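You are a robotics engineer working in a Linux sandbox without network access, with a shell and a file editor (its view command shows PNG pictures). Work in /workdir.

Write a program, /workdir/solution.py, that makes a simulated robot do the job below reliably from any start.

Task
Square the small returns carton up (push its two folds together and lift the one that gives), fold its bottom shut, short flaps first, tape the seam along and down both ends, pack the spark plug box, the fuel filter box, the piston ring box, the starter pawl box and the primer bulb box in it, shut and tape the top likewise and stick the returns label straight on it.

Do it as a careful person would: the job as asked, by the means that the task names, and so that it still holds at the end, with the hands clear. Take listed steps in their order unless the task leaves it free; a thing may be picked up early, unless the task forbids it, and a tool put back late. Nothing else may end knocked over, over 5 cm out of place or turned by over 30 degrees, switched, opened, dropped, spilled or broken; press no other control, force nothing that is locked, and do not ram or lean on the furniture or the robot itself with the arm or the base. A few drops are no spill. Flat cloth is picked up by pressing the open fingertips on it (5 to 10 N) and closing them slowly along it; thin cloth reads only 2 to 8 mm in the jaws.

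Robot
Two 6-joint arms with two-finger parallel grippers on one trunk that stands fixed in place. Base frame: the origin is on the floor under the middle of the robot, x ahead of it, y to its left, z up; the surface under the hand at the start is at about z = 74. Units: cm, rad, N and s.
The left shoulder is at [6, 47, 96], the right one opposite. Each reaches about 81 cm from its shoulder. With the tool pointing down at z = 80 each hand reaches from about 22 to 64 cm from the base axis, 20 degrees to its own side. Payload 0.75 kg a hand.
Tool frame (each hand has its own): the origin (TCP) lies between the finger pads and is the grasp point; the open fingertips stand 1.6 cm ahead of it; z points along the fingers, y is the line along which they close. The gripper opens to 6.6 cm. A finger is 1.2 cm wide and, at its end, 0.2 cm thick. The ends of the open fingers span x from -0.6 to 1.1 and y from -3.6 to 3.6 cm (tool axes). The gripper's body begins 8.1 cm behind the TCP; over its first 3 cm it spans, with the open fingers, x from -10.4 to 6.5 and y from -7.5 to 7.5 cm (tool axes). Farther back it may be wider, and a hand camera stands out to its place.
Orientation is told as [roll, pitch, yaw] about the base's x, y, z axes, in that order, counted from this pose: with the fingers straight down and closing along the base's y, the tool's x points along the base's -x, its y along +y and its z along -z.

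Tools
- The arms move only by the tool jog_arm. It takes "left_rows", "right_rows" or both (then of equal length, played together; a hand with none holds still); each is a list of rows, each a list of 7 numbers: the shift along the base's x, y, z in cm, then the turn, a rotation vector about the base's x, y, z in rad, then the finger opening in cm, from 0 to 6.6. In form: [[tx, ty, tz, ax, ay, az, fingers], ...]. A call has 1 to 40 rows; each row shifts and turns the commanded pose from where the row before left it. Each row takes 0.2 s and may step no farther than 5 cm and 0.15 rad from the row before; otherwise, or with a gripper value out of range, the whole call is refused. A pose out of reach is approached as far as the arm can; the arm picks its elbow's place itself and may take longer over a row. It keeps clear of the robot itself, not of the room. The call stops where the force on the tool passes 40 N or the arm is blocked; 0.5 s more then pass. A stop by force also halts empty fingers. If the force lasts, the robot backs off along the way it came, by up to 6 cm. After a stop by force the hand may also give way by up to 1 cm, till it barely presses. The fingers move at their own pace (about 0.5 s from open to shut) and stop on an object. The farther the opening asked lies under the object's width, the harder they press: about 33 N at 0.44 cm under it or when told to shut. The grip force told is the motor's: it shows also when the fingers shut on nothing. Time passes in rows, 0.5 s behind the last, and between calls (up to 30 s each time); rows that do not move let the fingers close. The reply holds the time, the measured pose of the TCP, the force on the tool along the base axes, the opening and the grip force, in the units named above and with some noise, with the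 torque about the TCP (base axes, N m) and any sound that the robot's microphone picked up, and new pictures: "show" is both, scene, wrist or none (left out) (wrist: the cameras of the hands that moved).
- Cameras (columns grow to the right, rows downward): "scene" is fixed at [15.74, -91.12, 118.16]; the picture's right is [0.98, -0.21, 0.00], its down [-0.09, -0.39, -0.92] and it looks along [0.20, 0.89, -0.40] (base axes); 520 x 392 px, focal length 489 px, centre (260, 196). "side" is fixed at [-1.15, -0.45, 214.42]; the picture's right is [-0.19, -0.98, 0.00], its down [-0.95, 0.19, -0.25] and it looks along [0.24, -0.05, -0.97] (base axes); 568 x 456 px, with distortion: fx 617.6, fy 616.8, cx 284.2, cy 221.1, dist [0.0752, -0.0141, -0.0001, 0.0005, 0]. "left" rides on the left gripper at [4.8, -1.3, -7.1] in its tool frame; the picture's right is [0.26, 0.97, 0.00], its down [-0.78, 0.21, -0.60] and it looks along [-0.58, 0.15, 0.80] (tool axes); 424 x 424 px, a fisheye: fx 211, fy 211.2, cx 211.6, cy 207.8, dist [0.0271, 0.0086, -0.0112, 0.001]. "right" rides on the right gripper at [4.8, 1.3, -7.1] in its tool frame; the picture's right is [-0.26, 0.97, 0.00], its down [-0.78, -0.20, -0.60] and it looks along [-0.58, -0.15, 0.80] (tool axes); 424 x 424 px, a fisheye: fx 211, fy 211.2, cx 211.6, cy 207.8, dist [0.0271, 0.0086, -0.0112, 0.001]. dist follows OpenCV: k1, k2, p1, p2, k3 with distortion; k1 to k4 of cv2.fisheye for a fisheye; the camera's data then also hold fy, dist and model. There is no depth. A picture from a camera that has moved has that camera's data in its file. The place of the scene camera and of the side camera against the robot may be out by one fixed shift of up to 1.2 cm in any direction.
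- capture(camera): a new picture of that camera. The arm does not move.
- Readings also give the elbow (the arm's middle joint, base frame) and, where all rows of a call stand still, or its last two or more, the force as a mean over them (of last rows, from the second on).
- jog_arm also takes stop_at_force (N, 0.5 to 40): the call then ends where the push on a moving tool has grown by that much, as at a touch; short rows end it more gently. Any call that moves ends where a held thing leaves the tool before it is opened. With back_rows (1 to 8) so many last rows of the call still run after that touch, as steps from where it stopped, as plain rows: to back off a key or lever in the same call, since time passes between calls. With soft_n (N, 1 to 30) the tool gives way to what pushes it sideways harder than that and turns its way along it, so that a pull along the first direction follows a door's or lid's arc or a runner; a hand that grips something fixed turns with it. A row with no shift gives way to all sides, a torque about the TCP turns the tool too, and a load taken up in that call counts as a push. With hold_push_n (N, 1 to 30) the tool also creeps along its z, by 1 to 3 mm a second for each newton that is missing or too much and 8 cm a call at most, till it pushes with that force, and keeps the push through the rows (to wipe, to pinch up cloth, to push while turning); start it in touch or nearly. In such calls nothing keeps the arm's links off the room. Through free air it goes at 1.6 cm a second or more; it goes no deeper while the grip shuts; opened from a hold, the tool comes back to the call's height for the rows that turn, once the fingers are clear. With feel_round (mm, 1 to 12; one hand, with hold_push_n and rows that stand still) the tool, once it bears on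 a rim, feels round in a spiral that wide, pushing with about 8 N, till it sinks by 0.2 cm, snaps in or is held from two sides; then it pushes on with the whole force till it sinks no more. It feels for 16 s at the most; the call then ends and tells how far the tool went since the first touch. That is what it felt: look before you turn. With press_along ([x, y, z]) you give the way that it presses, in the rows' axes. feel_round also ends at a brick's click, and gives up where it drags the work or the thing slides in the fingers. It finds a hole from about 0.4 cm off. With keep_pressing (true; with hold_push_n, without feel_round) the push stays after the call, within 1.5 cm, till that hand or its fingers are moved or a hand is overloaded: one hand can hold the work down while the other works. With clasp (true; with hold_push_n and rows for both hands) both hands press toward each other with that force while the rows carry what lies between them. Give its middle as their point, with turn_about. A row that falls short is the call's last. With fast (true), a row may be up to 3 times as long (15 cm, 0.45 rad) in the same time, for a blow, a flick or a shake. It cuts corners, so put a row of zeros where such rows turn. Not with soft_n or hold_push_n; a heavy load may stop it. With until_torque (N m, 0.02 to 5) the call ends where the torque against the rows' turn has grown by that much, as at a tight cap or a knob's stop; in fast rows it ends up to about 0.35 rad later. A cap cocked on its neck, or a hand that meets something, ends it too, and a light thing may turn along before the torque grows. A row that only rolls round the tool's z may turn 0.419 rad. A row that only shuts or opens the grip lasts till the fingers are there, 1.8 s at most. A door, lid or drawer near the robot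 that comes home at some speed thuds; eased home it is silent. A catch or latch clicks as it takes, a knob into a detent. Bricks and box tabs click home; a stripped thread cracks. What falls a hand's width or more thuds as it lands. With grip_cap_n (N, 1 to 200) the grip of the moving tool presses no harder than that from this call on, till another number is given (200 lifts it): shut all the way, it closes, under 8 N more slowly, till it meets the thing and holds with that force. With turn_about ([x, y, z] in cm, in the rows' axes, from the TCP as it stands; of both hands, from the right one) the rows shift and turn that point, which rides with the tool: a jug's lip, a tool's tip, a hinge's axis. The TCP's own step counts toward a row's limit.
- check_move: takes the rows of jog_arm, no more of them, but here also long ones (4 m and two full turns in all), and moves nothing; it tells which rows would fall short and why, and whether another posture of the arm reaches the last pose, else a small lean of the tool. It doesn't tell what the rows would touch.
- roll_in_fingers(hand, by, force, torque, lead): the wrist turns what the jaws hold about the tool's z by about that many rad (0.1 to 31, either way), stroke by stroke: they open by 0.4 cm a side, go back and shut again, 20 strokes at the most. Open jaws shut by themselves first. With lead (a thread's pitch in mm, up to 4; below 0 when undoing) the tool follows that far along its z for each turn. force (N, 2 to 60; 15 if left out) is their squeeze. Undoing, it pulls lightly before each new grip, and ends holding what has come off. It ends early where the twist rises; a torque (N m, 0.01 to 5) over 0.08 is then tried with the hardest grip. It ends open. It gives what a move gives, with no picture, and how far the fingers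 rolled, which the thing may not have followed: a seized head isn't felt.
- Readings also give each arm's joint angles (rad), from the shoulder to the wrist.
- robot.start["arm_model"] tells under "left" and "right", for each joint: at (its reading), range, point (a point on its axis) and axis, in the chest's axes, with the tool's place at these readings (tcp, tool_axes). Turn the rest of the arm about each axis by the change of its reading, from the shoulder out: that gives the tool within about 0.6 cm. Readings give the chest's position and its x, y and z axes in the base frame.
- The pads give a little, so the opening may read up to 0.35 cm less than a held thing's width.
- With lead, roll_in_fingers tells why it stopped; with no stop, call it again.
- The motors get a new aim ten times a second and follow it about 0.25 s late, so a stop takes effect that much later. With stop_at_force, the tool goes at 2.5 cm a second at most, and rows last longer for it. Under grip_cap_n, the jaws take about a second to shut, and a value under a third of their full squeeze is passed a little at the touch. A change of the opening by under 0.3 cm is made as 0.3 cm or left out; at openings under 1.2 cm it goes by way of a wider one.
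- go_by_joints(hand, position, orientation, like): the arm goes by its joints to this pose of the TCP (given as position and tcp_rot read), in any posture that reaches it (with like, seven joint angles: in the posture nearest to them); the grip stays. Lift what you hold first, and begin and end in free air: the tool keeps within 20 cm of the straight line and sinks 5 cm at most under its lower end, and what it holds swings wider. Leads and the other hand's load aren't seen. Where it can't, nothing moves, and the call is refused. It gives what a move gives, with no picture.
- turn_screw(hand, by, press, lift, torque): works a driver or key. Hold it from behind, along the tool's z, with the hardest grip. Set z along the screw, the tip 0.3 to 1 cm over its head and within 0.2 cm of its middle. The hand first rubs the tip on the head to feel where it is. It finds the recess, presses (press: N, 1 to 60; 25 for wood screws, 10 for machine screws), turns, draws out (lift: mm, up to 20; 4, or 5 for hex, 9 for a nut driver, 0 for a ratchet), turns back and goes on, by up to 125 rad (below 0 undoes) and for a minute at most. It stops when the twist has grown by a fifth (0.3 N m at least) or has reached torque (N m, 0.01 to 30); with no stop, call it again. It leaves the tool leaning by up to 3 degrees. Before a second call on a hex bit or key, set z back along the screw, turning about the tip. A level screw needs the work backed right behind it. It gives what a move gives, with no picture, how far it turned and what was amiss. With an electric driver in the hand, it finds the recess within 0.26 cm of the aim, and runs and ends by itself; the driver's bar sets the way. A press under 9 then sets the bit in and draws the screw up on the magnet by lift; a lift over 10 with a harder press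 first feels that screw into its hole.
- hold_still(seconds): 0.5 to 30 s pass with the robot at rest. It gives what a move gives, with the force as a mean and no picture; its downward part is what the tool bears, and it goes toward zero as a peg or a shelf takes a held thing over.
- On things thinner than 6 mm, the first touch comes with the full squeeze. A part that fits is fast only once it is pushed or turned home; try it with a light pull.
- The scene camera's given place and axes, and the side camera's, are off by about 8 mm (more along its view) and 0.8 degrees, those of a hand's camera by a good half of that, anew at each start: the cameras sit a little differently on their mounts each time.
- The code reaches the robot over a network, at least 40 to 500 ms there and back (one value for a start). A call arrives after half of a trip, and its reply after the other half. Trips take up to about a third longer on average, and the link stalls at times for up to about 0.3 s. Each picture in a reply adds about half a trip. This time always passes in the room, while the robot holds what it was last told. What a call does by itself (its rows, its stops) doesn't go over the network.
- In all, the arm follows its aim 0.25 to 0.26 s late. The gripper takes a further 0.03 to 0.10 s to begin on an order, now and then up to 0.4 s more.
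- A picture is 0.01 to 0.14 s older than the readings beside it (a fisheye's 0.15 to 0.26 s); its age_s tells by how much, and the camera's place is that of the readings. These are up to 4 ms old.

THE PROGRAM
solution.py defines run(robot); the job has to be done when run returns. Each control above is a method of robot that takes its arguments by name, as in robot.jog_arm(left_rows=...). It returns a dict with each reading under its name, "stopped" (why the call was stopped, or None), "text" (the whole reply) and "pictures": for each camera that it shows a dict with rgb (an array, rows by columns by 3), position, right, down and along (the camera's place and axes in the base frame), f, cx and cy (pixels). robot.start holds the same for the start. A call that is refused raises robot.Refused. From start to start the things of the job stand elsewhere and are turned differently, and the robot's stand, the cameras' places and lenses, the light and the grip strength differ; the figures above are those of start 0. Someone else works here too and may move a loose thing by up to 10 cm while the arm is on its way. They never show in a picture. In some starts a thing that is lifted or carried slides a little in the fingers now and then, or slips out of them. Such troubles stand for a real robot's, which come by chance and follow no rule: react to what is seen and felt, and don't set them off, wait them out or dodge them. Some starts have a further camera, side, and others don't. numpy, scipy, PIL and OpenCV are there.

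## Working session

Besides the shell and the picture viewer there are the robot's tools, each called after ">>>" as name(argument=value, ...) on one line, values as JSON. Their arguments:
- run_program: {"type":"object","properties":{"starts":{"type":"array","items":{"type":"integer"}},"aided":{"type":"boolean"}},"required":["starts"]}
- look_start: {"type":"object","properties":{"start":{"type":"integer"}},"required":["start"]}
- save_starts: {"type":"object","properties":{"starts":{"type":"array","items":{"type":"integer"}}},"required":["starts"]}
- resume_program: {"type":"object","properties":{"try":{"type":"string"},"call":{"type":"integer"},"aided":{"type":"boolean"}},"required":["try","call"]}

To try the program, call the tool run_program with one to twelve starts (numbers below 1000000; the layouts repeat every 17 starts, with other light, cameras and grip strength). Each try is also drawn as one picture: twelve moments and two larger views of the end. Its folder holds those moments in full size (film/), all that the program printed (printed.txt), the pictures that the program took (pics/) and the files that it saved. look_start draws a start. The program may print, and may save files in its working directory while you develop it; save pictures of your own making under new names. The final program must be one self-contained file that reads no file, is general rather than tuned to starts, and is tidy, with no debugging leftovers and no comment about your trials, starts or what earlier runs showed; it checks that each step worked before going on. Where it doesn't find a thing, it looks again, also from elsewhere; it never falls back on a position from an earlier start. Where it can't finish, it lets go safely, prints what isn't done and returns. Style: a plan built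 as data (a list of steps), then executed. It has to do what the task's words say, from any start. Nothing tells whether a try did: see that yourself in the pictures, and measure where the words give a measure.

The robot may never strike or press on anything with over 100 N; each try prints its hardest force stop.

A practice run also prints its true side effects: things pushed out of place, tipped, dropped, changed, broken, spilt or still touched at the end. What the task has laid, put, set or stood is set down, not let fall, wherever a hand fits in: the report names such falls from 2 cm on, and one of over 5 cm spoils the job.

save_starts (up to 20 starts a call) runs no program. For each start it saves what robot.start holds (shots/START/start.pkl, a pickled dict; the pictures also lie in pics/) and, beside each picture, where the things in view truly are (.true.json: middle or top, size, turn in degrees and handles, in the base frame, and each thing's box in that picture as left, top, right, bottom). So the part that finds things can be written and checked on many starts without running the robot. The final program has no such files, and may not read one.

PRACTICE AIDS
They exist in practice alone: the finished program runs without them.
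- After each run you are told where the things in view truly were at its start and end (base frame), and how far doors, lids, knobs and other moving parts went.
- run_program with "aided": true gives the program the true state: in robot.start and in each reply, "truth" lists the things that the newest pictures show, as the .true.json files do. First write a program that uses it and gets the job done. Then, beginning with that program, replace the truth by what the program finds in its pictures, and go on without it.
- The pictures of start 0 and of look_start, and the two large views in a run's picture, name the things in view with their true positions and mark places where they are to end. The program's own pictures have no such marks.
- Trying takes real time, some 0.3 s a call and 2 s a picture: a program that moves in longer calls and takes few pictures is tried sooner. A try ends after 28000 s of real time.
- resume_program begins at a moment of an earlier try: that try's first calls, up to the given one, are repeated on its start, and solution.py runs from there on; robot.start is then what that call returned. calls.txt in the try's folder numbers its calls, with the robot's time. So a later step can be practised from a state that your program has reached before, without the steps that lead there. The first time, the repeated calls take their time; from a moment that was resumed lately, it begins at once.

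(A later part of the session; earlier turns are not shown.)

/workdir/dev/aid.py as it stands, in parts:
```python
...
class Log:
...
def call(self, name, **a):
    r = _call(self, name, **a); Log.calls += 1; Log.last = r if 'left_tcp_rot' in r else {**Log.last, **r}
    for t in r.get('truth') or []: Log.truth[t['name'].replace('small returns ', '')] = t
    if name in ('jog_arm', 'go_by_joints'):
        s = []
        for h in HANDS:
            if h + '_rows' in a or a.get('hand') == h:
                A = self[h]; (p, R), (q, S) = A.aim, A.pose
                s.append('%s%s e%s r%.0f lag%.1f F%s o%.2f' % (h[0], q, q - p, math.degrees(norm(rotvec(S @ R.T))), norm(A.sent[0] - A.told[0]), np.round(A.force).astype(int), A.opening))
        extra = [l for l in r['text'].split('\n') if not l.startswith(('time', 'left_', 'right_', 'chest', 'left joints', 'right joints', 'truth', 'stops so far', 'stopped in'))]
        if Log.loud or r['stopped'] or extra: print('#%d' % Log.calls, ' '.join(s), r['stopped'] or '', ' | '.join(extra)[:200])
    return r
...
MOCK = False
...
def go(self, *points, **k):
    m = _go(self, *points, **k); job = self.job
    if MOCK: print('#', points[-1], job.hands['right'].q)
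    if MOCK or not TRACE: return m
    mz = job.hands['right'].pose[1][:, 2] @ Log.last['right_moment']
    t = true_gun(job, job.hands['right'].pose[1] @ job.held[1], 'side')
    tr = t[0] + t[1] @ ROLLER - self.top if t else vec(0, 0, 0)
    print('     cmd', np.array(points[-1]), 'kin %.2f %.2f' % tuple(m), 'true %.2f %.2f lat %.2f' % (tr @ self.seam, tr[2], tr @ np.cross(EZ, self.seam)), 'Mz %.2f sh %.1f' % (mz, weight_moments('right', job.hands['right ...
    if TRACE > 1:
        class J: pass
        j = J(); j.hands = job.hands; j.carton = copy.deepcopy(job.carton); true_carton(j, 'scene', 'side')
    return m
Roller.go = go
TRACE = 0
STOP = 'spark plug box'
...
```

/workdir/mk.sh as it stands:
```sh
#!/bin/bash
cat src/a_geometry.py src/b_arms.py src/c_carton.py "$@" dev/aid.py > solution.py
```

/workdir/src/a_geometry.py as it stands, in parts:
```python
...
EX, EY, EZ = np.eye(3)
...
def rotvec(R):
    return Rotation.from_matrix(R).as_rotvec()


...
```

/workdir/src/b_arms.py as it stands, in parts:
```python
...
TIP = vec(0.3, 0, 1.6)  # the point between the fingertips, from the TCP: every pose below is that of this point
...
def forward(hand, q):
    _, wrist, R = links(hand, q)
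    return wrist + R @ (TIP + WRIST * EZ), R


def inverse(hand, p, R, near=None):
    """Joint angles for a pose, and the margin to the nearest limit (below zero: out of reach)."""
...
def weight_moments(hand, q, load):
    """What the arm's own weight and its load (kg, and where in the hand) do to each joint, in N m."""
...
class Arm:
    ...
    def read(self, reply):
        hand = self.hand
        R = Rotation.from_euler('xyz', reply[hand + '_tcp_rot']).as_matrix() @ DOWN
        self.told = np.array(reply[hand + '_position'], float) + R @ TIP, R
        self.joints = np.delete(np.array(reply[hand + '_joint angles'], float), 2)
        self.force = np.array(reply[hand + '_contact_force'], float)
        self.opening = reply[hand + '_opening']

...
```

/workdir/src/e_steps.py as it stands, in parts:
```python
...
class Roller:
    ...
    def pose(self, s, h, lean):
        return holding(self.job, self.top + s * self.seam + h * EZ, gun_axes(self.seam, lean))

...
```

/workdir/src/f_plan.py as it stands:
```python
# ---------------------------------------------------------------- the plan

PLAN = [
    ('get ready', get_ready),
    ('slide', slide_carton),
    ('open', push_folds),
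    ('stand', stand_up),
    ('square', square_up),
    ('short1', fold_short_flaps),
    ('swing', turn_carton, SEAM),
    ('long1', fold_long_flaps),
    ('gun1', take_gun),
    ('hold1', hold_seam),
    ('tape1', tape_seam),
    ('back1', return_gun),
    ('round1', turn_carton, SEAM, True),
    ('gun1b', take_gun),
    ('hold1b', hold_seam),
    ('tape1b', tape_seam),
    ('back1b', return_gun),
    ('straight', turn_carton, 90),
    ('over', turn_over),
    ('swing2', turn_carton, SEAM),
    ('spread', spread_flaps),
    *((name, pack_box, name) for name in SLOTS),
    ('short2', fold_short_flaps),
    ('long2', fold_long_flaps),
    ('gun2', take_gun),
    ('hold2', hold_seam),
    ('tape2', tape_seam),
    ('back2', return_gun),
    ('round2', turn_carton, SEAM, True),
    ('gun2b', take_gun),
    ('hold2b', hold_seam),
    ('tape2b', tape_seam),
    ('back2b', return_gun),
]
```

View /workdir/view/a.png

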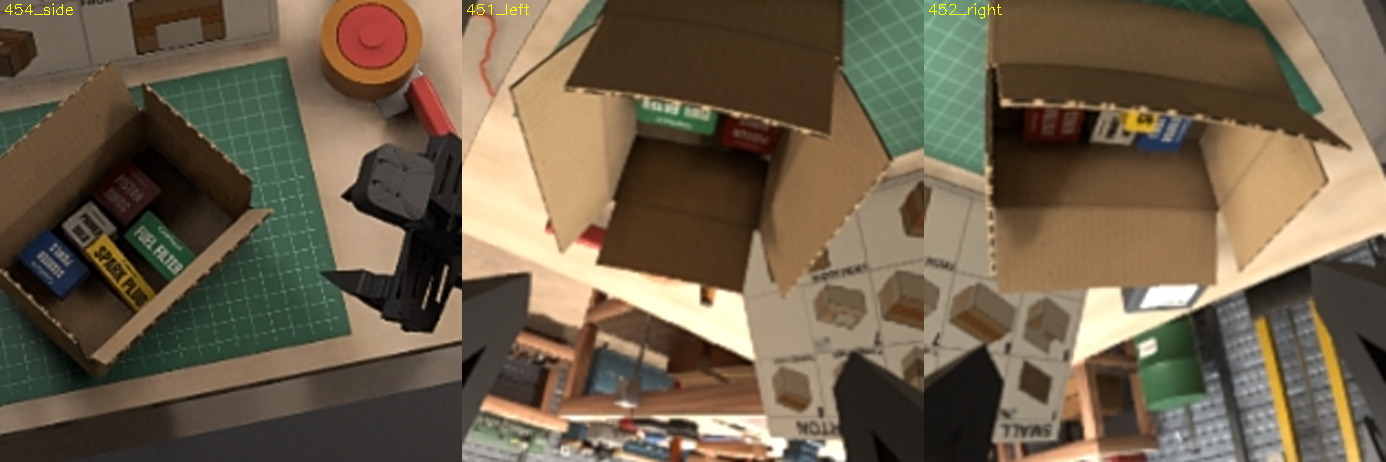

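```bash
cd /workdir && sed -i "s/^STOP = .*/STOP = 'back2b'/" dev/aid.py
./mk.sh dev/truth_eyes.py src/e_steps.py src/f_plan.py; tail -3 runs/050_start0/calls.txt | cut -c1-200
```

```text
415 741.5 s capture
416 741.6 s capture
417 742.7 s hold_still
```

>>> resume_program(try="050_start0", call=417, aided=true)

```text
start 0: the program ran to its end; ended at 1182 s after 194 calls; force stops 0; side effects: none; picture: runs/051_start0/film.png
truly, at the start (base frame, cm): spark plug box middle [31.5, 33.1, 75.3], turned 164.0 degrees; small returns carton inside top [40.7, 3.6, 82.0], turned -96.0 degrees; fuel filter box middle [41.8, 29.2, 75.7], turned -172.0 degrees; piston ring box middle [31.1, -32.0, 75.0], turned -162.0 degrees; starter pawl box middle [32.7, -45.3, 75.2], turned -3.0 degrees; primer bulb box middle [44.4, -26.8, 75.6], turned -94.0 degrees; returns label middle [57.4, 33.2, 81.5], turned -53.0 degrees; small returns carton left bottom flap middle [37.0, 7.5, 75.0], turned to 0.0 degrees (shut 90.0, open 0.0); small returns carton back bottom flap middle [34.8, -10.9, 75.3], turned to 0.0 degrees (shut 90.0, open 0.0); small returns carton left wall middle [45.4, 6.7, 75.0], turned to 2.0 degrees (shut 90.0, open 0.0); small returns carton right bottom flap middle [34.8, -14.4, 74.6], turned to -0.0 degrees (shut 90.0, open 0.0); small returns carton front bottom flap middle [36.2, 4.0, 74.4], turned to 0.0 degrees (shut 90.0, open 0.0); small returns carton back wall middle [43.6, -11.8, 75.3], turned to 178.0 degrees (shut 90.0, open 0.0); small returns carton right wall middle [43.3, -15.3, 74.6], turned to 2.0 degrees (shut 90.0, open 0.0); small returns carton left top flap middle [53.9, 5.8, 75.0], turned to 0.0 degrees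 (shut 90.0, open 0.0); label feeder middle [59.5, 34.8, 77.7], turned -53.0 degrees
truly, at the end (base frame, cm): small returns carton middle [45.3, 7.2, 79.4], turned -53.0 degrees; returns label middle [57.4, 33.2, 81.5], turned -53.0 degrees; small returns carton left top flap middle [35.0, 8.4, 84.1], turned to 90.5 degrees (shut 90.0, open 0.0); small returns carton back top flap middle [36.4, -0.2, 84.5], turned to 90.4 degrees (shut 90.0, open 0.0); small returns carton left wall middle [32.6, 11.4, 79.4], turned to 87.6 degrees (shut 90.0, open 0.0); small returns carton right top flap middle [43.6, -3.6, 84.0], turned to 92.0 degrees (shut 90.0, open 0.0); small returns carton front top flap middle [42.2, 5.0, 84.5], turned to 90.3 degrees (shut 90.0, open 0.0); small returns carton back wall middle [33.3, -2.4, 79.4], turned to 92.4 degrees (shut 90.0, open 0.0); small returns carton right wall middle [46.0, -6.6, 79.4], turned to 87.6 degrees (shut 90.0, open 0.0); red tape gun middle [51.0, -29.2, 76.9], turned 11.0 degrees
truly, parts that move: small returns carton left bottom flap turns from 90 (shut) to 0 (open) degrees: 0 at the start, 0 to 90 on the way, 89.7 at the end; small returns carton back bottom flap turns from 90 (shut) to 0 (open) degrees: 0 at the start, 0 to 90.2 on the way, 90 at the end; small returns carton left wall turns from 90 (shut) to 0 (open) degrees: 2 at the start, 2 to 87.6 on the way, 87.6 at the end; small returns carton right bottom flap turns from 90 (shut) to 0 (open) degrees: -0 at the start, -0 to 90 on the way, 89.7 at the end; small returns carton front bottom flap turns from 90 (shut) to 0 (open) degrees: 0 at the start, 0 to 90.3 on the way, 90 at the end; small returns carton back wall turns from 90 (shut) to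 0 (open) degrees: 178 at the start, 92.4 to 178 on the way, 92.4 at the end; small returns carton right wall turns from 90 (shut) to 0 (open) degrees: 2 at the start, 2 to 87.6 on the way, 87.6 at the end; small returns carton left top flap turns from 90 (shut) to 0 (open) degrees: 0 at the start, 0 to 148.9 on the way, 90.5 at the end
] e[-0.1  0.2  0.1] r0 lag0.6 F[ 0 -1  2] o6.59  
#577 l[34.   9.6 91.5] e[0.1 0.  0.1] r0 lag1.0 F[-3  4  0] o6.59  
#578 l[34.5  9.4 84.9] e[ 0.6 -0.2  1.4] r2 lag1.0 F[-4  4 15] o6.59  
#579 l[34.8  9.  84.9] e[ 0.9 -0.6  2.2] r3 lag1.9 F[-7  9 20] o6.59  
#580 l[34.8  9.  84.9] e[ 0.9 -0.6  2.2] r3 lag1.9 F[-6  8 20] o6.59  
== hold2b: call 581 t1107
#582 r[ 60.9 -23.1  98.4] e[ 0.1 -0.   0. ] r1 lag1.8 F[-5  0 -3] o2.17  
#583 r[ 61.1 -23.4  89.3] e[ 0.1 -0.1 -0. ] r1 lag1.7 F[-3 -1  0] o2.17  
#584 r[ 60.6 -22.7  89.1] e[ 0.2 -0.2 -0. ] r0 lag1.6 F[ 3 -1 -4] o2.17  
#585 r[ 60.2 -22.5  88.7] e[ 0.9 -1.5  0.2] r3 lag2.0 F[ 6 -5 -3] o2.18  heard: rip, snap, rip
#586 r[ 60.5 -22.5  88.4] e[ 0.1 -0.  -0.1] r0 lag1.6 F[-4  0 -2] o2.18  
#587 r[ 60.5 -22.5  90.9] e[ 0.1 -0.1 -0.1] r1 lag3.6 F[ 4  1 -8] o2.18  
#588 r[ 60.1 -22.4  90.6] e[ 0.9 -1.5  0.1] r3 lag2.0 F[ 6 -5 -2] o2.18  heard: snap, rip
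#589 r[ 60.5 -22.5  90.5] e[ 0.1 -0.1 -0. ] r1 lag1.6 F[-4 -1 -2] o2.20  
#590 r[ 60.5 -22.6  92.8] e[ 0.1 -0.1 -0.2] r1 lag3.6 F[ 5  0 -9] o2.20  
#591 r[ 60.  -22.4  92.6] e[ 0.8 -1.4  0.2] r3 lag1.9 F[ 5 -5 -1] o2.20  heard: rip
#592 r[ 60.5 -22.5  92.3] e[ 0.1 -0.1 -0.1] r1 lag1.6 F[-4  0 -3] o2.20  
#593 r[ 52.8 -11.9 105.7] e[ 0.2 -0.  -0. ] r1 lag4.0 F[ 0  0 -8] o2.17  heard: rip
#594 r[ 51.3  -9.8 107.5] e[ 0.2  0.1 -0. ] r1 lag4.0 F[ 0  0 -8] o2.17  
#595 r[ 51.2  -9.9 106.2] e[0.1 0.  1.4] r3 lag0.4 F[2 1 6] o2.17  
#596 r[ 43.5   0.9 106.3] e[ 0.5 -0.3  2.1] r4 lag0.6 F[-1 -5  5] o2.17  heard: snap
#597 r[ 50.3  -8.6 110.9] e[ 0.2 -0.1 -0.2] r1 lag3.3 F[ 4  4 -5] o2.17  heard: rip, snap
#598 l[34.3  9.5 87.7] e[ 0.4 -0.1  0. ] r0 lag2.3 F[ 1  0 -2] o6.59  
#599 l[ 29.5  20.3 106.7] e[ 0.1 -0.4  0.2] r1 lag1.0 F[ 1 -3  0] o6.59  
== tape2b: call 600 t1155
#601 r[ 56.4 -28.9 114.1] e[ 0.2 -0.  -0.1] r0 lag3.6 F[ 0  1 -6] o2.17  
   held [21.3  3.7 -1.5] [ 0.4 -1.9 -0.3]
#603 r[ 60.9 -29.4 105.4] e[ 0.   0.  -0.1] r1 lag1.7 F[-6  1 -4] o2.17  
#604 r[ 55.7 -30.3  95.8] e[ 0.1 -0.  -0.1] r2 lag1.0 F[ 1  0 -3] o2.17  
#605 r[ 55.6 -30.3  93.8] e[ 0.1 -0.1 -0. ] r1 lag1.3 F[-2  1 -2] o2.17  
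#606 r[ 45.5 -32.1  75.5] e[0.3 0.3 0.3] r1 lag0.2 F[ 2  2 11] o2.17  
#607 r[ 45.5 -32.1  75.5] e[0.3 0.3 0.3] r1 lag0.2 F[1 2 9] o2.17  
#608 r[ 45.3 -32.3  75.3] e[0.2 0.2 0.1] r1 lag0.2 F[0 0 1] o4.97  
#609 r[ 45.1 -33.9  89.3] e[0.1 0.  0.2] r1 lag1.8 F[-1 -1 -3] o4.97  
#610 r[ 29.5 -15.5 106.6] e[0.1 0.1 0.1] r0 lag1.0 F[3 3 1] o4.97  
== back2b: call 611 t1182
```

```bash
cd /workdir && grep -E '^==|CARTON|held|FAILED|WARN|heard|stopped' runs/051_start0/printed.txt | cut -c1-220; ls runs/051_start0/pics | grep png | tr '\n' ' '; ls runs/051_start0/film; python mont.py 51 1.5 3 '*_side@2:140,70,440,330' '*_side@4:140,70,440,330' '*_scene@3:120,80,420,340' '*_scene@-3:120,80,420,340' '*_scene@-1:120,80,420,340' 'film/*@-1:120,80,420,340'
```

```text
   CARTON#431 [38.6  2.5 79.4] x az -58.2 el -0.0 z [  0   0 100] angle 87.6 fb90 ft-22 rb89 rt85 bb90 bt-26 lb90 lt89 fit 0.07 
   CARTON#442 [38.4  2.7 79.4] x az -58.5 el 0.0 z [  0   0 100] angle 87.6 fb90 ft-22 rb89 rt92 bb90 bt-26 lb90 lt90 fit 0.06 
== short2: call 443 t842
   CARTON#457 [38.1  2.6 79.4] x az -57.5 el 0.0 z [  0   0 100] angle 87.6 fb90 ft51 rb89 rt92 bb90 bt51 lb89 lt90 fit 0.08 
== long2: call 458 t892
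   held [21.4  3.7 -2.1] [ 1.   0.1 -0.4]
== gun2: call 472 t920
== hold2: call 477 t927
#482 r[ 57.5 -24.   88.9] e[ 0.7 -1.4  0.3] r2 lag1.7 F[ 5 -5 -1] o2.17  heard: rip, snap, rip
#485 r[ 57.5 -24.1  90.9] e[ 0.7 -1.4  0.2] r2 lag1.8 F[ 5 -6 -3] o2.17  heard: snap, rip
#488 r[ 57.5 -24.   92.7] e[ 0.7 -1.4  0.2] r2 lag1.8 F[ 5 -6 -2] o2.17  heard: rip
#492 r[ 49.4 -11.2 106.2] e[ 0.  -0.2  1.2] r3 lag0.3 F[1 0 5] o2.17  heard: rip
#493 r[ 42.5   0.2 106.2] e[ 0.5 -0.3  1.9] r5 lag0.5 F[-1 -5  6] o2.17  heard: rip, rip, rip, rip
#494 r[ 48.4  -9.5 111. ] e[-0.  -0.  -0.2] r1 lag3.2 F[ 4  4 -5] o2.17  heard: snap
== tape2: call 497 t976
   held [21.4  4.  -2.9] [-1.8  1.6  0.3]
== back2: call 508 t1002
   CARTON#522 [38.7  2.7 79.4] x az -133.9 el 0.0 z [  0   0 100] angle 87.5 fb90 ft90 rb89 rt92 bb90 bt90 lb89 lt90 fit 0.08 
   CARTON#534 [38.7  2.8 79.4] x az 147.7 el 0.0 z [  0   0 100] angle 87.5 fb90 ft90 rb89 rt92 bb90 bt90 lb89 lt90 fit 0.09 
   CARTON#546 [39.   2.5 79.4] x az 134.4 el -0.0 z [  0   0 100] angle 87.5 fb90 ft90 rb89 rt92 bb90 bt90 lb89 lt90 fit 0.07 
   CARTON#558 [38.8  2.9 79.4] x az 126.4 el -0.0 z [  0   0 100] angle 87.5 fb90 ft90 rb89 rt92 bb90 bt90 lb89 lt90 fit 0.06 
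== round2: call 559 t1070
   held [21.3  3.7 -1.9] [-1.5 -1.5 -0.3]
== gun2b: call 574 t1098
== hold2b: call 581 t1107
#585 r[ 60.2 -22.5  88.7] e[ 0.9 -1.5  0.2] r3 lag2.0 F[ 6 -5 -3] o2.18  heard: rip, snap, rip
#588 r[ 60.1 -22.4  90.6] e[ 0.9 -1.5  0.1] r3 lag2.0 F[ 6 -5 -2] o2.18  heard: snap, rip
#591 r[ 60.  -22.4  92.6] e[ 0.8 -1.4  0.2] r3 lag1.9 F[ 5 -5 -1] o2.20  heard: rip
#593 r[ 52.8 -11.9 105.7] e[ 0.2 -0.  -0. ] r1 lag4.0 F[ 0  0 -8] o2.17  heard: rip
#596 r[ 43.5   0.9 106.3] e[ 0.5 -0.3  2.1] r4 lag0.6 F[-1 -5  5] o2.17  heard: snap
#597 r[ 50.3  -8.6 110.9] e[ 0.2 -0.1 -0.2] r1 lag3.3 F[ 4  4 -5] o2.17  heard: rip, snap
== tape2b: call 600 t1155
   held [21.3  3.7 -1.5] [ 0.4 -1.9 -0.3]
== back2b: call 611 t1182
472_left.png 473_right.png 474_scene.png 475_side.png 484_left.png 485_right.png 486_scene.png 487_side.png 500_left.png 501_right.png 502_scene.png 503_side.png 505_scene.png 517_scene.png 546_scene.png 566_left.png 567_right.png 568_scene.png 569_side.png 578_left.png 579_right.png 580_scene.png 581_side.png 590_left.png 591_right.png 592_scene.png 593_side.png 602_left.png 603_right.png 604_scene.png 605_side.png 607_scene.png 620_scene.png 650_scene.png 00_563s.png
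01_625s.png
02_693s.png
03_794s.png
04_841s.png
05_891s.png
06_919s.png
07_979s.png
08_1039s.png
09_1070s.png
10_1158s.png
11_1182s.png
(780, 1350, 3)
```

View /workdir/runs/051_start0/film.png

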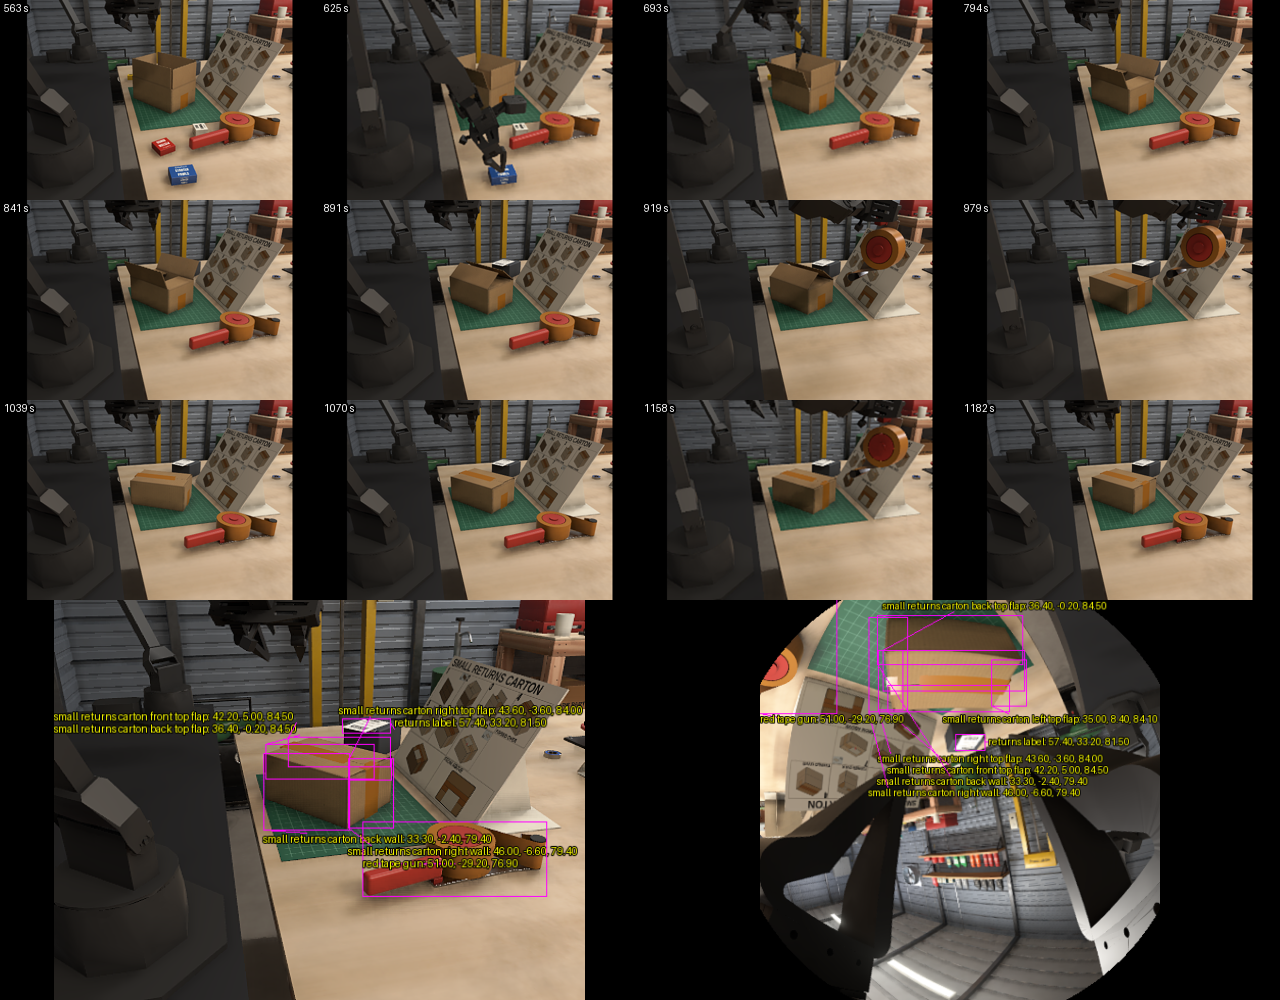

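```bash
cd /workdir && python mont.py 51 2.4 3 '569_side:190,130,400,310' '605_side:190,130,400,310' '546_scene:130,90,340,270' '604_scene:130,90,340,270' '650_scene:130,90,340,270' 'film/*@-1:130,90,340,270'; sed -n '/#582/,/#597/p' runs/051_start0/printed.txt | wc -l; sed -n '/#478/,/#494/p' runs/051_start0/printed.txt | cut -c1-150
```

```text
(864, 1512, 3)
16
#478 r[ 58.3 -24.9  98.9] e[ 0.1 -0.   0.4] r1 lag1.7 F[-4 -1 -3] o2.17  
#479 r[ 58.5 -25.3  89.8] e[ 0.1 -0.1  0.4] r1 lag1.6 F[-4 -1 -1] o2.17  
#480 r[ 58.3 -25.2  89.4] e[-0.1 -0.  -0. ] r0 lag0.9 F[ 1 -1 -3] o2.17  
#481 r[ 57.8 -24.4  89.3] e[ 0.  -0.1  0.1] r1 lag1.0 F[ 2  0 -2] o2.17  
#482 r[ 57.5 -24.   88.9] e[ 0.7 -1.4  0.3] r2 lag1.7 F[ 5 -5 -1] o2.17  heard: rip, snap, rip
#483 r[ 57.7 -24.3  88.6] e[-0.1 -0.1 -0. ] r0 lag1.5 F[-4  1 -1] o2.17  
#484 r[ 57.8 -24.4  91.3] e[-0.  -0.1  0.1] r0 lag3.1 F[ 4  1 -8] o2.17  
#485 r[ 57.5 -24.1  90.9] e[ 0.7 -1.4  0.2] r2 lag1.8 F[ 5 -6 -3] o2.17  heard: snap, rip
#486 r[ 57.8 -24.3  90.6] e[-0.1 -0.  -0. ] r0 lag1.5 F[-4 -1 -2] o2.17  
#487 r[ 57.8 -24.4  93.2] e[-0.  -0.1  0. ] r0 lag3.1 F[ 5  1 -9] o2.17  
#488 r[ 57.5 -24.   92.7] e[ 0.7 -1.4  0.2] r2 lag1.8 F[ 5 -6 -2] o2.17  heard: rip
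#489 r[ 57.9 -24.4  92.6] e[ 0.  -0.1  0.1] r0 lag1.4 F[-4 -1 -3] o2.18  
#490 r[ 51.1 -13.4 105.6] e[ 0.2 -0.1 -0. ] r1 lag3.8 F[ 0  0 -8] o2.17  
#491 r[ 49.5 -11.  107.6] e[ 0.1 -0.  -0. ] r1 lag3.8 F[ 1  1 -8] o2.17  
#492 r[ 49.4 -11.2 106.2] e[ 0.  -0.2  1.2] r3 lag0.3 F[1 0 5] o2.17  heard: rip
#493 r[ 42.5   0.2 106.2] e[ 0.5 -0.3  1.9] r5 lag0.5 F[-1 -5  6] o2.17  heard: rip, rip, rip, rip
#494 r[ 48.4  -9.5 111. ] e[-0.  -0.  -0.2] r1 lag3.2 F[ 4  4 -5] o2.17  heard: snap
```

View /workdir/view/a.png

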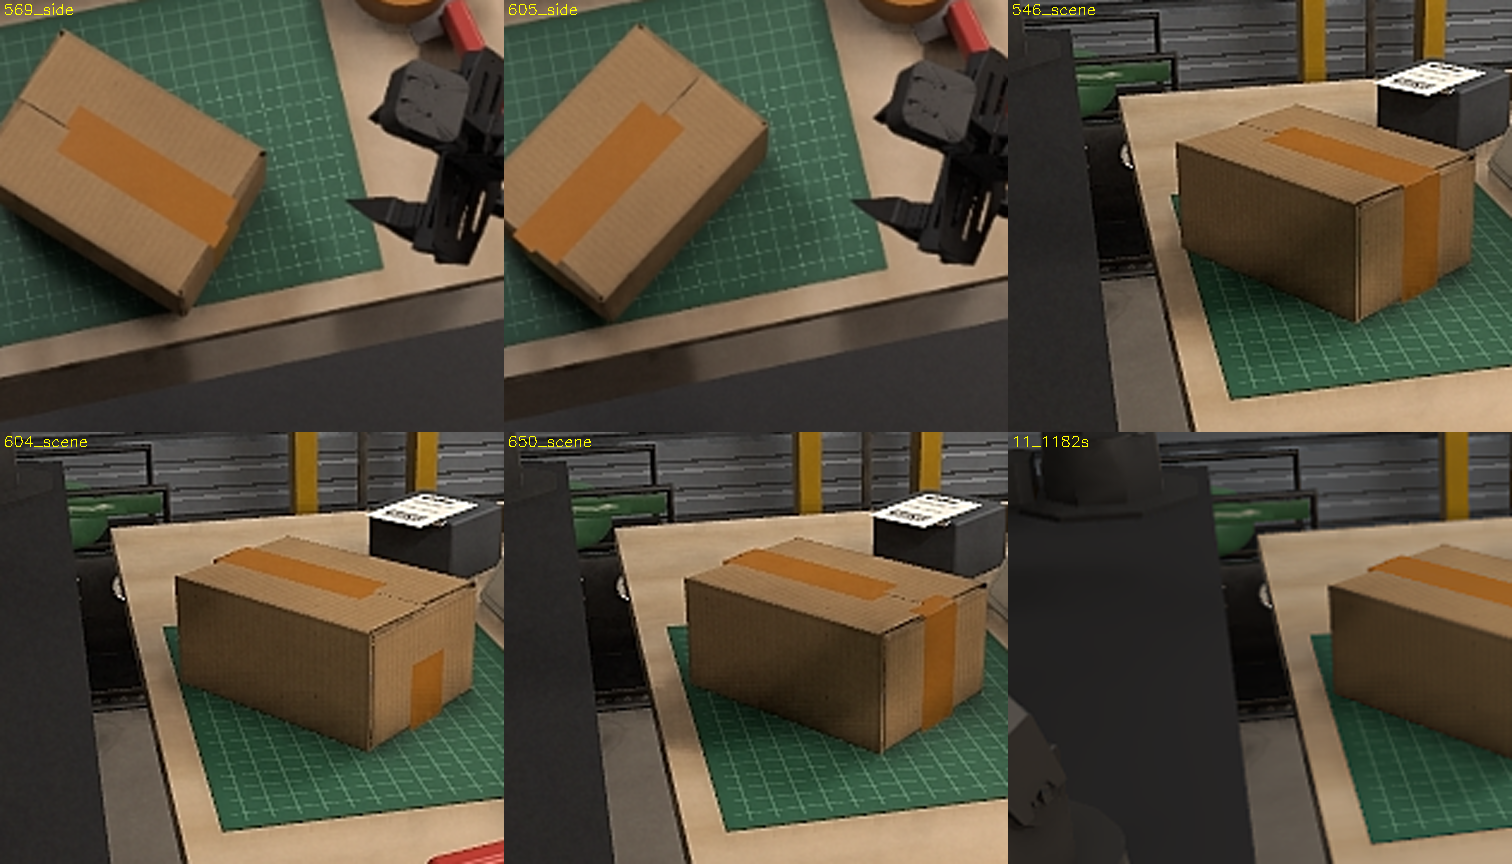

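```bash
cd /workdir && python - <<'E'
s=open('dev/aid.py').read()
s=s.replace("""                A = self[h]; (p, R), (q, S) = A.aim, A.pose
""","""                A = self[h]; (p, R), (q, S) = A.aim, A.pose
                if not MOCK:
                    with open('/workdir/state/joints.log', 'ab') as f: pickle.dump((Log.calls, h, inverse(h, *A.sent, A.joints)[0], A.joints, A.force, r[h + '_moment'], A.load, A.q, A.offset), f)
""")
s=s.replace("TRACE = 0","TRACE = 1").replace("STOP = 'back2b'","STOP = 'tape2b'")
s=s.replace("""'kin %.2f %.2f' % tuple(m),""","""'kin %.2f %.2f lat %.2f' % (*m, (job.hands['right'].pose[0] + job.hands['right'].pose[1] @ job.held[0] - self.top) @ np.cross(EZ, self.seam)), 'dq', np.degrees(job.hands['right'].joints + job.hands['right'].offset - job.hands['right'].q),""")
open('dev/aid.py','w').write(s)
E
./mk.sh dev/truth_eyes.py src/e_steps.py src/f_plan.py
```

```text
(no output)
```

>>> resume_program(try="051_start0", call=581, aided=true)

```text
start 0: the program ran to its end; ended at 1156 s after 31 calls; force stops 0; side effects: rt gun is still touched; picture: runs/052_start0/film.png
truly, at the start (base frame, cm): spark plug box middle [31.5, 33.1, 75.3], turned 164.0 degrees; small returns carton inside top [40.7, 3.6, 82.0], turned -96.0 degrees; fuel filter box middle [41.8, 29.2, 75.7], turned -172.0 degrees; piston ring box middle [31.1, -32.0, 75.0], turned -162.0 degrees; starter pawl box middle [32.7, -45.3, 75.2], turned -3.0 degrees; primer bulb box middle [44.4, -26.8, 75.6], turned -94.0 degrees; returns label middle [57.4, 33.2, 81.5], turned -53.0 degrees; small returns carton left bottom flap middle [37.0, 7.5, 75.0], turned to 0.0 degrees (shut 90.0, open 0.0); small returns carton back bottom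 flap middle [34.8, -10.9, 75.3], turned to 0.0 degrees (shut 90.0, open 0.0); small returns carton left wall middle [45.4, 6.7, 75.0], turned to 2.0 degrees (shut 90.0, open 0.0); small returns carton right bottom flap middle [34.8, -14.4, 74.6], turned to -0.0 degrees (shut 90.0, open 0.0); small returns carton front bottom flap middle [36.2, 4.0, 74.4], turned to 0.0 degrees (shut 90.0, open 0.0); small returns carton back wall middle [43.6, -11.8, 75.3], turned to 178.0 degrees (shut 90.0, open 0.0); small returns carton right wall middle [43.3, -15.3, 74.6], turned to 2.0 degrees (shut 90.0, open 0.0); small returns carton left top flap middle [53.9, 5.8, 75.0], turned to 0.0 degrees (shut 90.0, open 0.0); label feeder middle [59.5, 34.8, 77.7], turned -53.0 degrees
truly, at the end (base frame, cm): small returns carton middle [45.1, 7.3, 79.4], turned -52.0 degrees; fuel filter box middle [39.6, 6.6, 76.5], turned 39.0 degrees; piston ring box middle [32.5, 3.6, 75.9], turned 40.0 degrees; returns label middle [57.4, 33.2, 81.5], turned -53.0 degrees; red tape gun middle [48.5, -10.1, 103.8], turned 129.0 degrees; small returns carton left top flap middle [34.9, 8.3, 84.1], turned to 90.5 degrees (shut 90.0, open 0.0); small returns carton right top flap middle [43.7, -3.5, 84.0], turned to 92.0 degrees (shut 90.0, open 0.0); small returns carton back top flap middle [36.4, -0.2, 84.5], turned to 90.4 degrees (shut 90.0, open 0.0); small returns carton left wall middle [32.4, 11.2, 79.4], turned to 87.5 degrees (shut 90.0, open 0.0); small returns carton front top flap middle [42.1, 5.0, 84.5], turned to 90.3 degrees (shut 90.0, open 0.0); small returns carton right wall middle [46.1, -6.5, 79.4], turned to 87.5 degrees (shut 90.0, open 0.0); small returns carton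 back wall middle [33.4, -2.6, 79.4], turned to 92.5 degrees (shut 90.0, open 0.0); small returns carton left bottom flap middle [34.9, 8.3, 74.7], turned to 89.8 degrees (shut 90.0, open 0.0); carton leaflet middle [70.1, 1.2, 87.3], turned -90.0 degrees
truly, parts that move: small returns carton left bottom flap turns from 90 (shut) to 0 (open) degrees: 0 at the start, 0 to 90 on the way, 89.8 at the end; small returns carton back bottom flap turns from 90 (shut) to 0 (open) degrees: 0 at the start, 0 to 90.1 on the way, 90 at the end; small returns carton left wall turns from 90 (shut) to 0 (open) degrees: 2 at the start, 2 to 87.6 on the way, 87.5 at the end; small returns carton right bottom flap turns from 90 (shut) to 0 (open) degrees: -0 at the start, -0 to 90 on the way, 89.8 at the end; small returns carton front bottom flap turns from 90 (shut) to 0 (open) degrees: 0 at the start, 0 to 90 on the way, 90 at the end; small returns carton back wall turns from 90 (shut) to 0 (open) degrees: 178 at the start, 92.4 to 178 on the way, 92.5 at the end; small returns carton right wall turns from 90 (shut) to 0 (open) degrees: 2 at the start, 2 to 87.6 on the way, 87.5 at the end; small returns carton left top flap turns from 90 (shut) to 0 (open) degrees: 0 at the start, 0 to 148.9 on the way, 90.5 at the end
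5.68 lat -0.96 Mz -0.79 sh 10.1
#588 r[ 60.4 -22.4  88.4] e[ 0.   0.  -0.1] r1 lag1.6 F[-5 -1 -2] o2.18  
     cmd [-13.3  -4.4 -57. ] kin -13.41 -4.74 lat -0.08 dq [ 0.1  0.3 -0.3  0.3  0.2 -0.8] true -13.65 -5.85 lat -0.70 Mz -0.26 sh 10.2
#590 r[ 60.5 -22.5  90.9] e[ 0.2 -0.1 -0.2] r1 lag3.6 F[ 5  1 -9] o2.18  
     cmd [-13.3  -1.8 -57. ] kin -13.58 -2.26 lat -0.13 dq [-0.1  0.5 -0.5  0.1 -0.  -1.1] true -13.86 -3.41 lat -0.73 Mz -0.29 sh 10.1
#592 r[ 60.1 -22.4  90.7] e[ 0.9 -1.5  0.2] r2 lag1.9 F[ 5 -6 -1] o2.18  heard: snap, rip
     cmd [-11.4  -2.4 -57. ] kin -13.25 -2.78 lat -0.55 dq [-1.4  0.1 -0.4  0.6  0.1 -1.8] true -13.58 -3.84 lat -1.06 Mz -0.75 sh 10.0
#594 r[ 60.5 -22.6  90.4] e[ 0.1 -0.1 -0. ] r1 lag1.6 F[-5  0 -1] o2.18  heard: rip
     cmd [-13.3  -2.4 -57. ] kin -13.52 -2.64 lat -0.08 dq [-0.1  0.2 -0.3 -0.1  0.1 -0.5] true -13.80 -3.91 lat -0.65 Mz -0.27 sh 10.1
#596 r[ 60.5 -22.5  92.8] e[ 0.1 -0.1 -0.2] r1 lag3.6 F[ 4  2 -8] o2.18  
     cmd [-13.3   0.1 -57. ] kin -13.49 -0.30 lat 0.02 dq [-0.1  0.4 -0.3 -0.3  0.  -0.5] true -13.81 -1.51 lat -0.79 Mz -0.28 sh 10.0
#598 r[ 60.1 -22.4  92.6] e[ 0.8 -1.5  0.2] r2 lag1.9 F[ 5 -6 -2] o2.18  heard: rip
     cmd [-11.4  -0.5 -57. ] kin -13.27 -0.89 lat -0.48 dq [-1.5  0.1 -0.4  0.5 -0.1 -1.9] true -13.58 -1.94 lat -1.06 Mz -0.75 sh 9.9
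#600 r[ 60.6 -22.4  92.4] e[ 0.2  0.  -0. ] r1 lag1.6 F[-4  0 -2] o2.18  
     cmd [-13.3  -0.5 -57. ] kin -13.46 -0.73 lat -0.17 dq [-0.   0.4 -0.5 -0.1  0.2 -0.5] true -13.78 -2.01 lat -0.79 Mz -0.27 sh 10.0
#602 r[ 52.8 -11.8 105.7] e[ 0.2  0.  -0. ] r1 lag4.0 F[ 1  0 -7] o2.17  heard: rip
#603 r[ 51.2  -9.8 107.5] e[0.1 0.1 0. ] r1 lag4.0 F[ 1  0 -7] o2.17  
     cmd [-10.8   2.4  -8. ] kin -10.54 2.51 lat -0.17 dq [-0.1  0.3 -0.5 -0.1  0.2  0.6] true -11.07 2.44 lat -0.96 Mz -0.01 sh 9.1
#605 r[ 51.2  -9.8 106.1] e[0.1 0.1 1.3] r2 lag0.4 F[0 0 6] o2.17  
     cmd [-10.8  -0.2  -8. ] kin -10.26 1.18 lat -0.79 dq [ 0.  -0.5 -1.   0.3 -0.3  1. ] true -10.35 1.18 lat -1.29 Mz 0.37 sh 9.2
#607 r[ 43.6   0.9 106.1] e[ 0.5 -0.2  2. ] r4 lag0.5 F[-1 -5  6] o2.17  heard: rip, snap
     cmd [ 2.2 -1.1 -6. ] kin 2.81 1.07 lat -1.29 dq [-0.3 -0.6 -1.5  0.5 -0.6  1.6] true 2.92 1.18 lat -1.49 Mz 0.45 sh 9.9
#609 r[ 50.2  -8.6 110.8] e[ 0.2 -0.1 -0.2] r0 lag3.4 F[ 4  4 -6] o2.17  heard: rip, snap
#610 l[34.3  9.5 87.7] e[ 0.4 -0.1  0. ] r0 lag2.3 F[ 0 -1 -4] o6.59  
#611 l[ 29.6  20.2 106.7] e[ 0.1 -0.4  0.2] r1 lag1.0 F[ 3 -3  1] o6.59  
== tape2b: call 612 t1156
```

```bash
cd /workdir && cat > t26.py <<'E'
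import pickle,sys
exec(open('src/a_geometry.py').read()+open('src/b_arms.py').read())
np.set_printoptions(precision=2,suppress=True,linewidth=200)
rows=[]
with open('state/joints.log','rb') as f:
    while True:
        try: rows.append(pickle.load(f))
        except EOFError: break
X=[];Y=[]
for n,h,sent,q,F,M,load,aim,off in rows:
    if h!=sys.argv[1]: continue
    p,R=forward(h,q); tcp=p-R@TIP
    tau=[]
    for j in range(6):
        d=np.zeros(6); d[j]=1e-4
        p2,R2=forward(h,q+d)
        tau.append(((p2-R2@TIP-tcp)/100@F+rotvec(R2@R.T)@np.array(M))/1e-4)
    X.append(tau);Y.append(np.degrees(q-sent))
    if len(rows)<60: print(n,np.array(tau),Y[-1], weight_moments(h,q,load))
X=np.array(X);Y=np.array(Y)
for j in range(6):
    a=np.polyfit(X[:,j],Y[:,j],1); print(j,a,np.std(np.polyval(a,X[:,j])-Y[:,j]))
E
python t26.py right
```

```text
582 [ 0.35  1.72  2.41 -0.44  0.67 -0.16] [ 0.27  0.66  0.95 -0.03  1.01 -1.05] [ 0.    9.84  5.23 -0.49  1.62 -0.22]
583 [ 0.03  0.73  1.2  -0.32  0.29 -0.31] [ 0.14  0.84  0.78 -0.26  0.88 -1.48] [ 0.   10.29  4.3  -0.41  1.67 -0.27]
584 [-0.23  1.34  0.46 -0.13  0.62 -0.29] [-0.23  1.29 -0.2  -0.37  1.   -0.61] [ 0.   10.25  4.26 -0.38  1.67 -0.27]
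586 [-4.25  0.2  -0.75  0.85  0.48 -0.79] [-1.41  0.61 -0.08  0.66  1.1  -2.29] [ 0.   10.19  4.19 -0.32  1.68 -0.26]
588 [ 0.2   1.24  1.81 -0.39  0.38 -0.26] [ 0.3   0.87  0.7   0.17  0.59 -1.33] [ 0.   10.28  4.2  -0.37  1.67 -0.27]
590 [-0.32  4.5   1.54 -0.14  1.53 -0.28] [ 0.07  3.48 -0.31 -0.06  0.36 -1.63] [ 0.   10.17  4.45 -0.41  1.67 -0.26]
592 [-4.03  0.35 -0.48  0.71  0.54 -0.76] [-1.47  0.72 -0.27  0.15  0.92 -2.12] [ 0.   10.11  4.39 -0.35  1.68 -0.26]
594 [ 1.07  0.75  1.43 -0.59  0.08 -0.26] [ 0.07  0.82  0.71 -0.26  0.51 -1.02] [ 0.   10.18  4.4  -0.4   1.67 -0.27]
596 [ 0.08  4.2   1.64 -0.29  1.38 -0.27] [ 0.07  3.38 -0.15 -0.42  0.4  -1.04] [ 0.   10.07  4.63 -0.44  1.66 -0.27]
598 [-4.04  0.83 -0.16  0.64  0.72 -0.76] [-1.59  0.7  -0.19  0.06  0.79 -2.19] [ 0.   10.01  4.58 -0.38  1.67 -0.26]
600 [ 0.96  1.23  1.71 -0.57  0.26 -0.26] [ 0.18  0.98  0.54 -0.26  0.59 -1.07] [ 0.   10.11  4.59 -0.43  1.66 -0.27]
602 [-0.12  4.02  2.82  0.06  1.29 -0.04] [-0.12  3.11  0.58  0.31  1.05 -0.25] [ 0.    9.14  5.96 -0.01  1.66 -0.13]
603 [-0.35  4.17  3.16  0.22  1.33 -0.  ] [-0.18  3.05  0.85 -0.32  0.58  0.48] [ 0.    9.08  6.11  0.1   1.63 -0.1 ]
605 [ 0.07 -3.12 -2.55  0.17 -0.92  0.36] [-0.06  0.02 -0.77  0.44  0.56  0.62] [ 0.    9.17  5.94  0.11  1.65 -0.1 ]
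607 [-1.3  -3.7  -1.69  0.29 -1.05  0.44] [-0.44 -0.05 -0.23  0.6   0.17  1.48] [ 0.    9.94  5.95  0.57  1.34 -0.1 ]
609 [0.3  3.95 1.72 0.13 0.96 0.07] [ 0.01  3.04  0.12  0.23  0.43 -0.32] [ 0.    8.98  6.37  0.16  1.54 -0.1 ]
0 [ 0.35 -0.02] 0.14130913268699274
1 [0.47 0.81] 0.5169054321259327
2 [ 0.26 -0.04] 0.32072749008985907
3 [0.47 0.03] 0.2641954815568349
4 [0.08 0.64] 0.2680542717506894
5 [ 2.83 -0.23] 0.3518470026906416
```

```bash
cd /workdir; python - <<'E'
import json,glob
for s in range(17):
    got={}
    for f in glob.glob(f'shots/{s}/pics/*.true.json'):
        for t in json.load(open(f)) if isinstance(json.load(open(f)),list) else json.load(open(f))['things']:
            if 'label' in t['name']: got[t['name']]={k:v for k,v in t.items() if k not in('name','box')}
    print(s,got if s<2 else [(v.get('centre'),v.get('yaw'),v.get('handles')) for v in got.values()])
E
python mont.py 51 5 2 '605_side:0,130,150,280' '604_scene:260,80,410,230' '602_left:0,120,150,270' '603_right:170,130,320,280'
```

```text
0 {'returns label': {'centre': [57.4, 33.2, 81.5], 'size': [7.6, 11.4, 0.0], 'yaw': -53.0, 'tilt': 0, 'foot_top_z': [81.4, 81.6]}, 'label feeder': {'centre': [59.5, 34.8, 77.7], 'size': [12.0, 11.8, 7.5], 'yaw': -53.0, 'tilt': 0, 'foot_top_z': [74.0, 81.5]}}
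1 {'returns label': {'centre': [53.1, 40.4, 81.5], 'size': [7.6, 11.4, 0.0], 'yaw': -114.0, 'tilt': 0, 'foot_top_z': [81.4, 81.6]}}
2 [([57.6, 35.9, 81.5], -70.0, None)]
3 [([48.6, 39.1, 81.5], -90.0, None), ([51.2, 39.1, 77.7], -90.0, None)]
4 [([60.4, 35.6, 81.5], -61.0, None), ([62.6, 36.8, 77.7], -61.0, None)]
5 [([61.9, 33.6, 81.5], -85.0, None)]
6 [([52.6, 39.0, 81.5], -121.0, None), ([54.8, 37.7, 77.7], -121.0, None)]
7 [([49.0, 34.7, 81.5], -88.0, None)]
8 [([58.3, 35.8, 81.5], -69.0, None)]
9 [([60.0, 33.9, 81.5], -71.0, None)]
10 [([47.6, 37.8, 81.5], -115.0, None), ([50.0, 36.7, 77.7], -115.0, None)]
11 [([58.9, 33.6, 81.5], -72.0, None)]
12 [([62.3, 34.2, 81.5], -98.0, None)]
13 [([61.8, 31.7, 81.5], -59.0, None)]
14 [([61.4, 34.3, 81.5], -68.0, None), ([63.8, 35.3, 77.7], -68.0, None)]
15 [([51.1, 33.6, 81.5], -88.0, None), ([53.7, 33.7, 77.7], -88.0, None)]
16 [([46.3, 38.0, 81.5], -78.0, None)]
(1500, 1500, 3)
```

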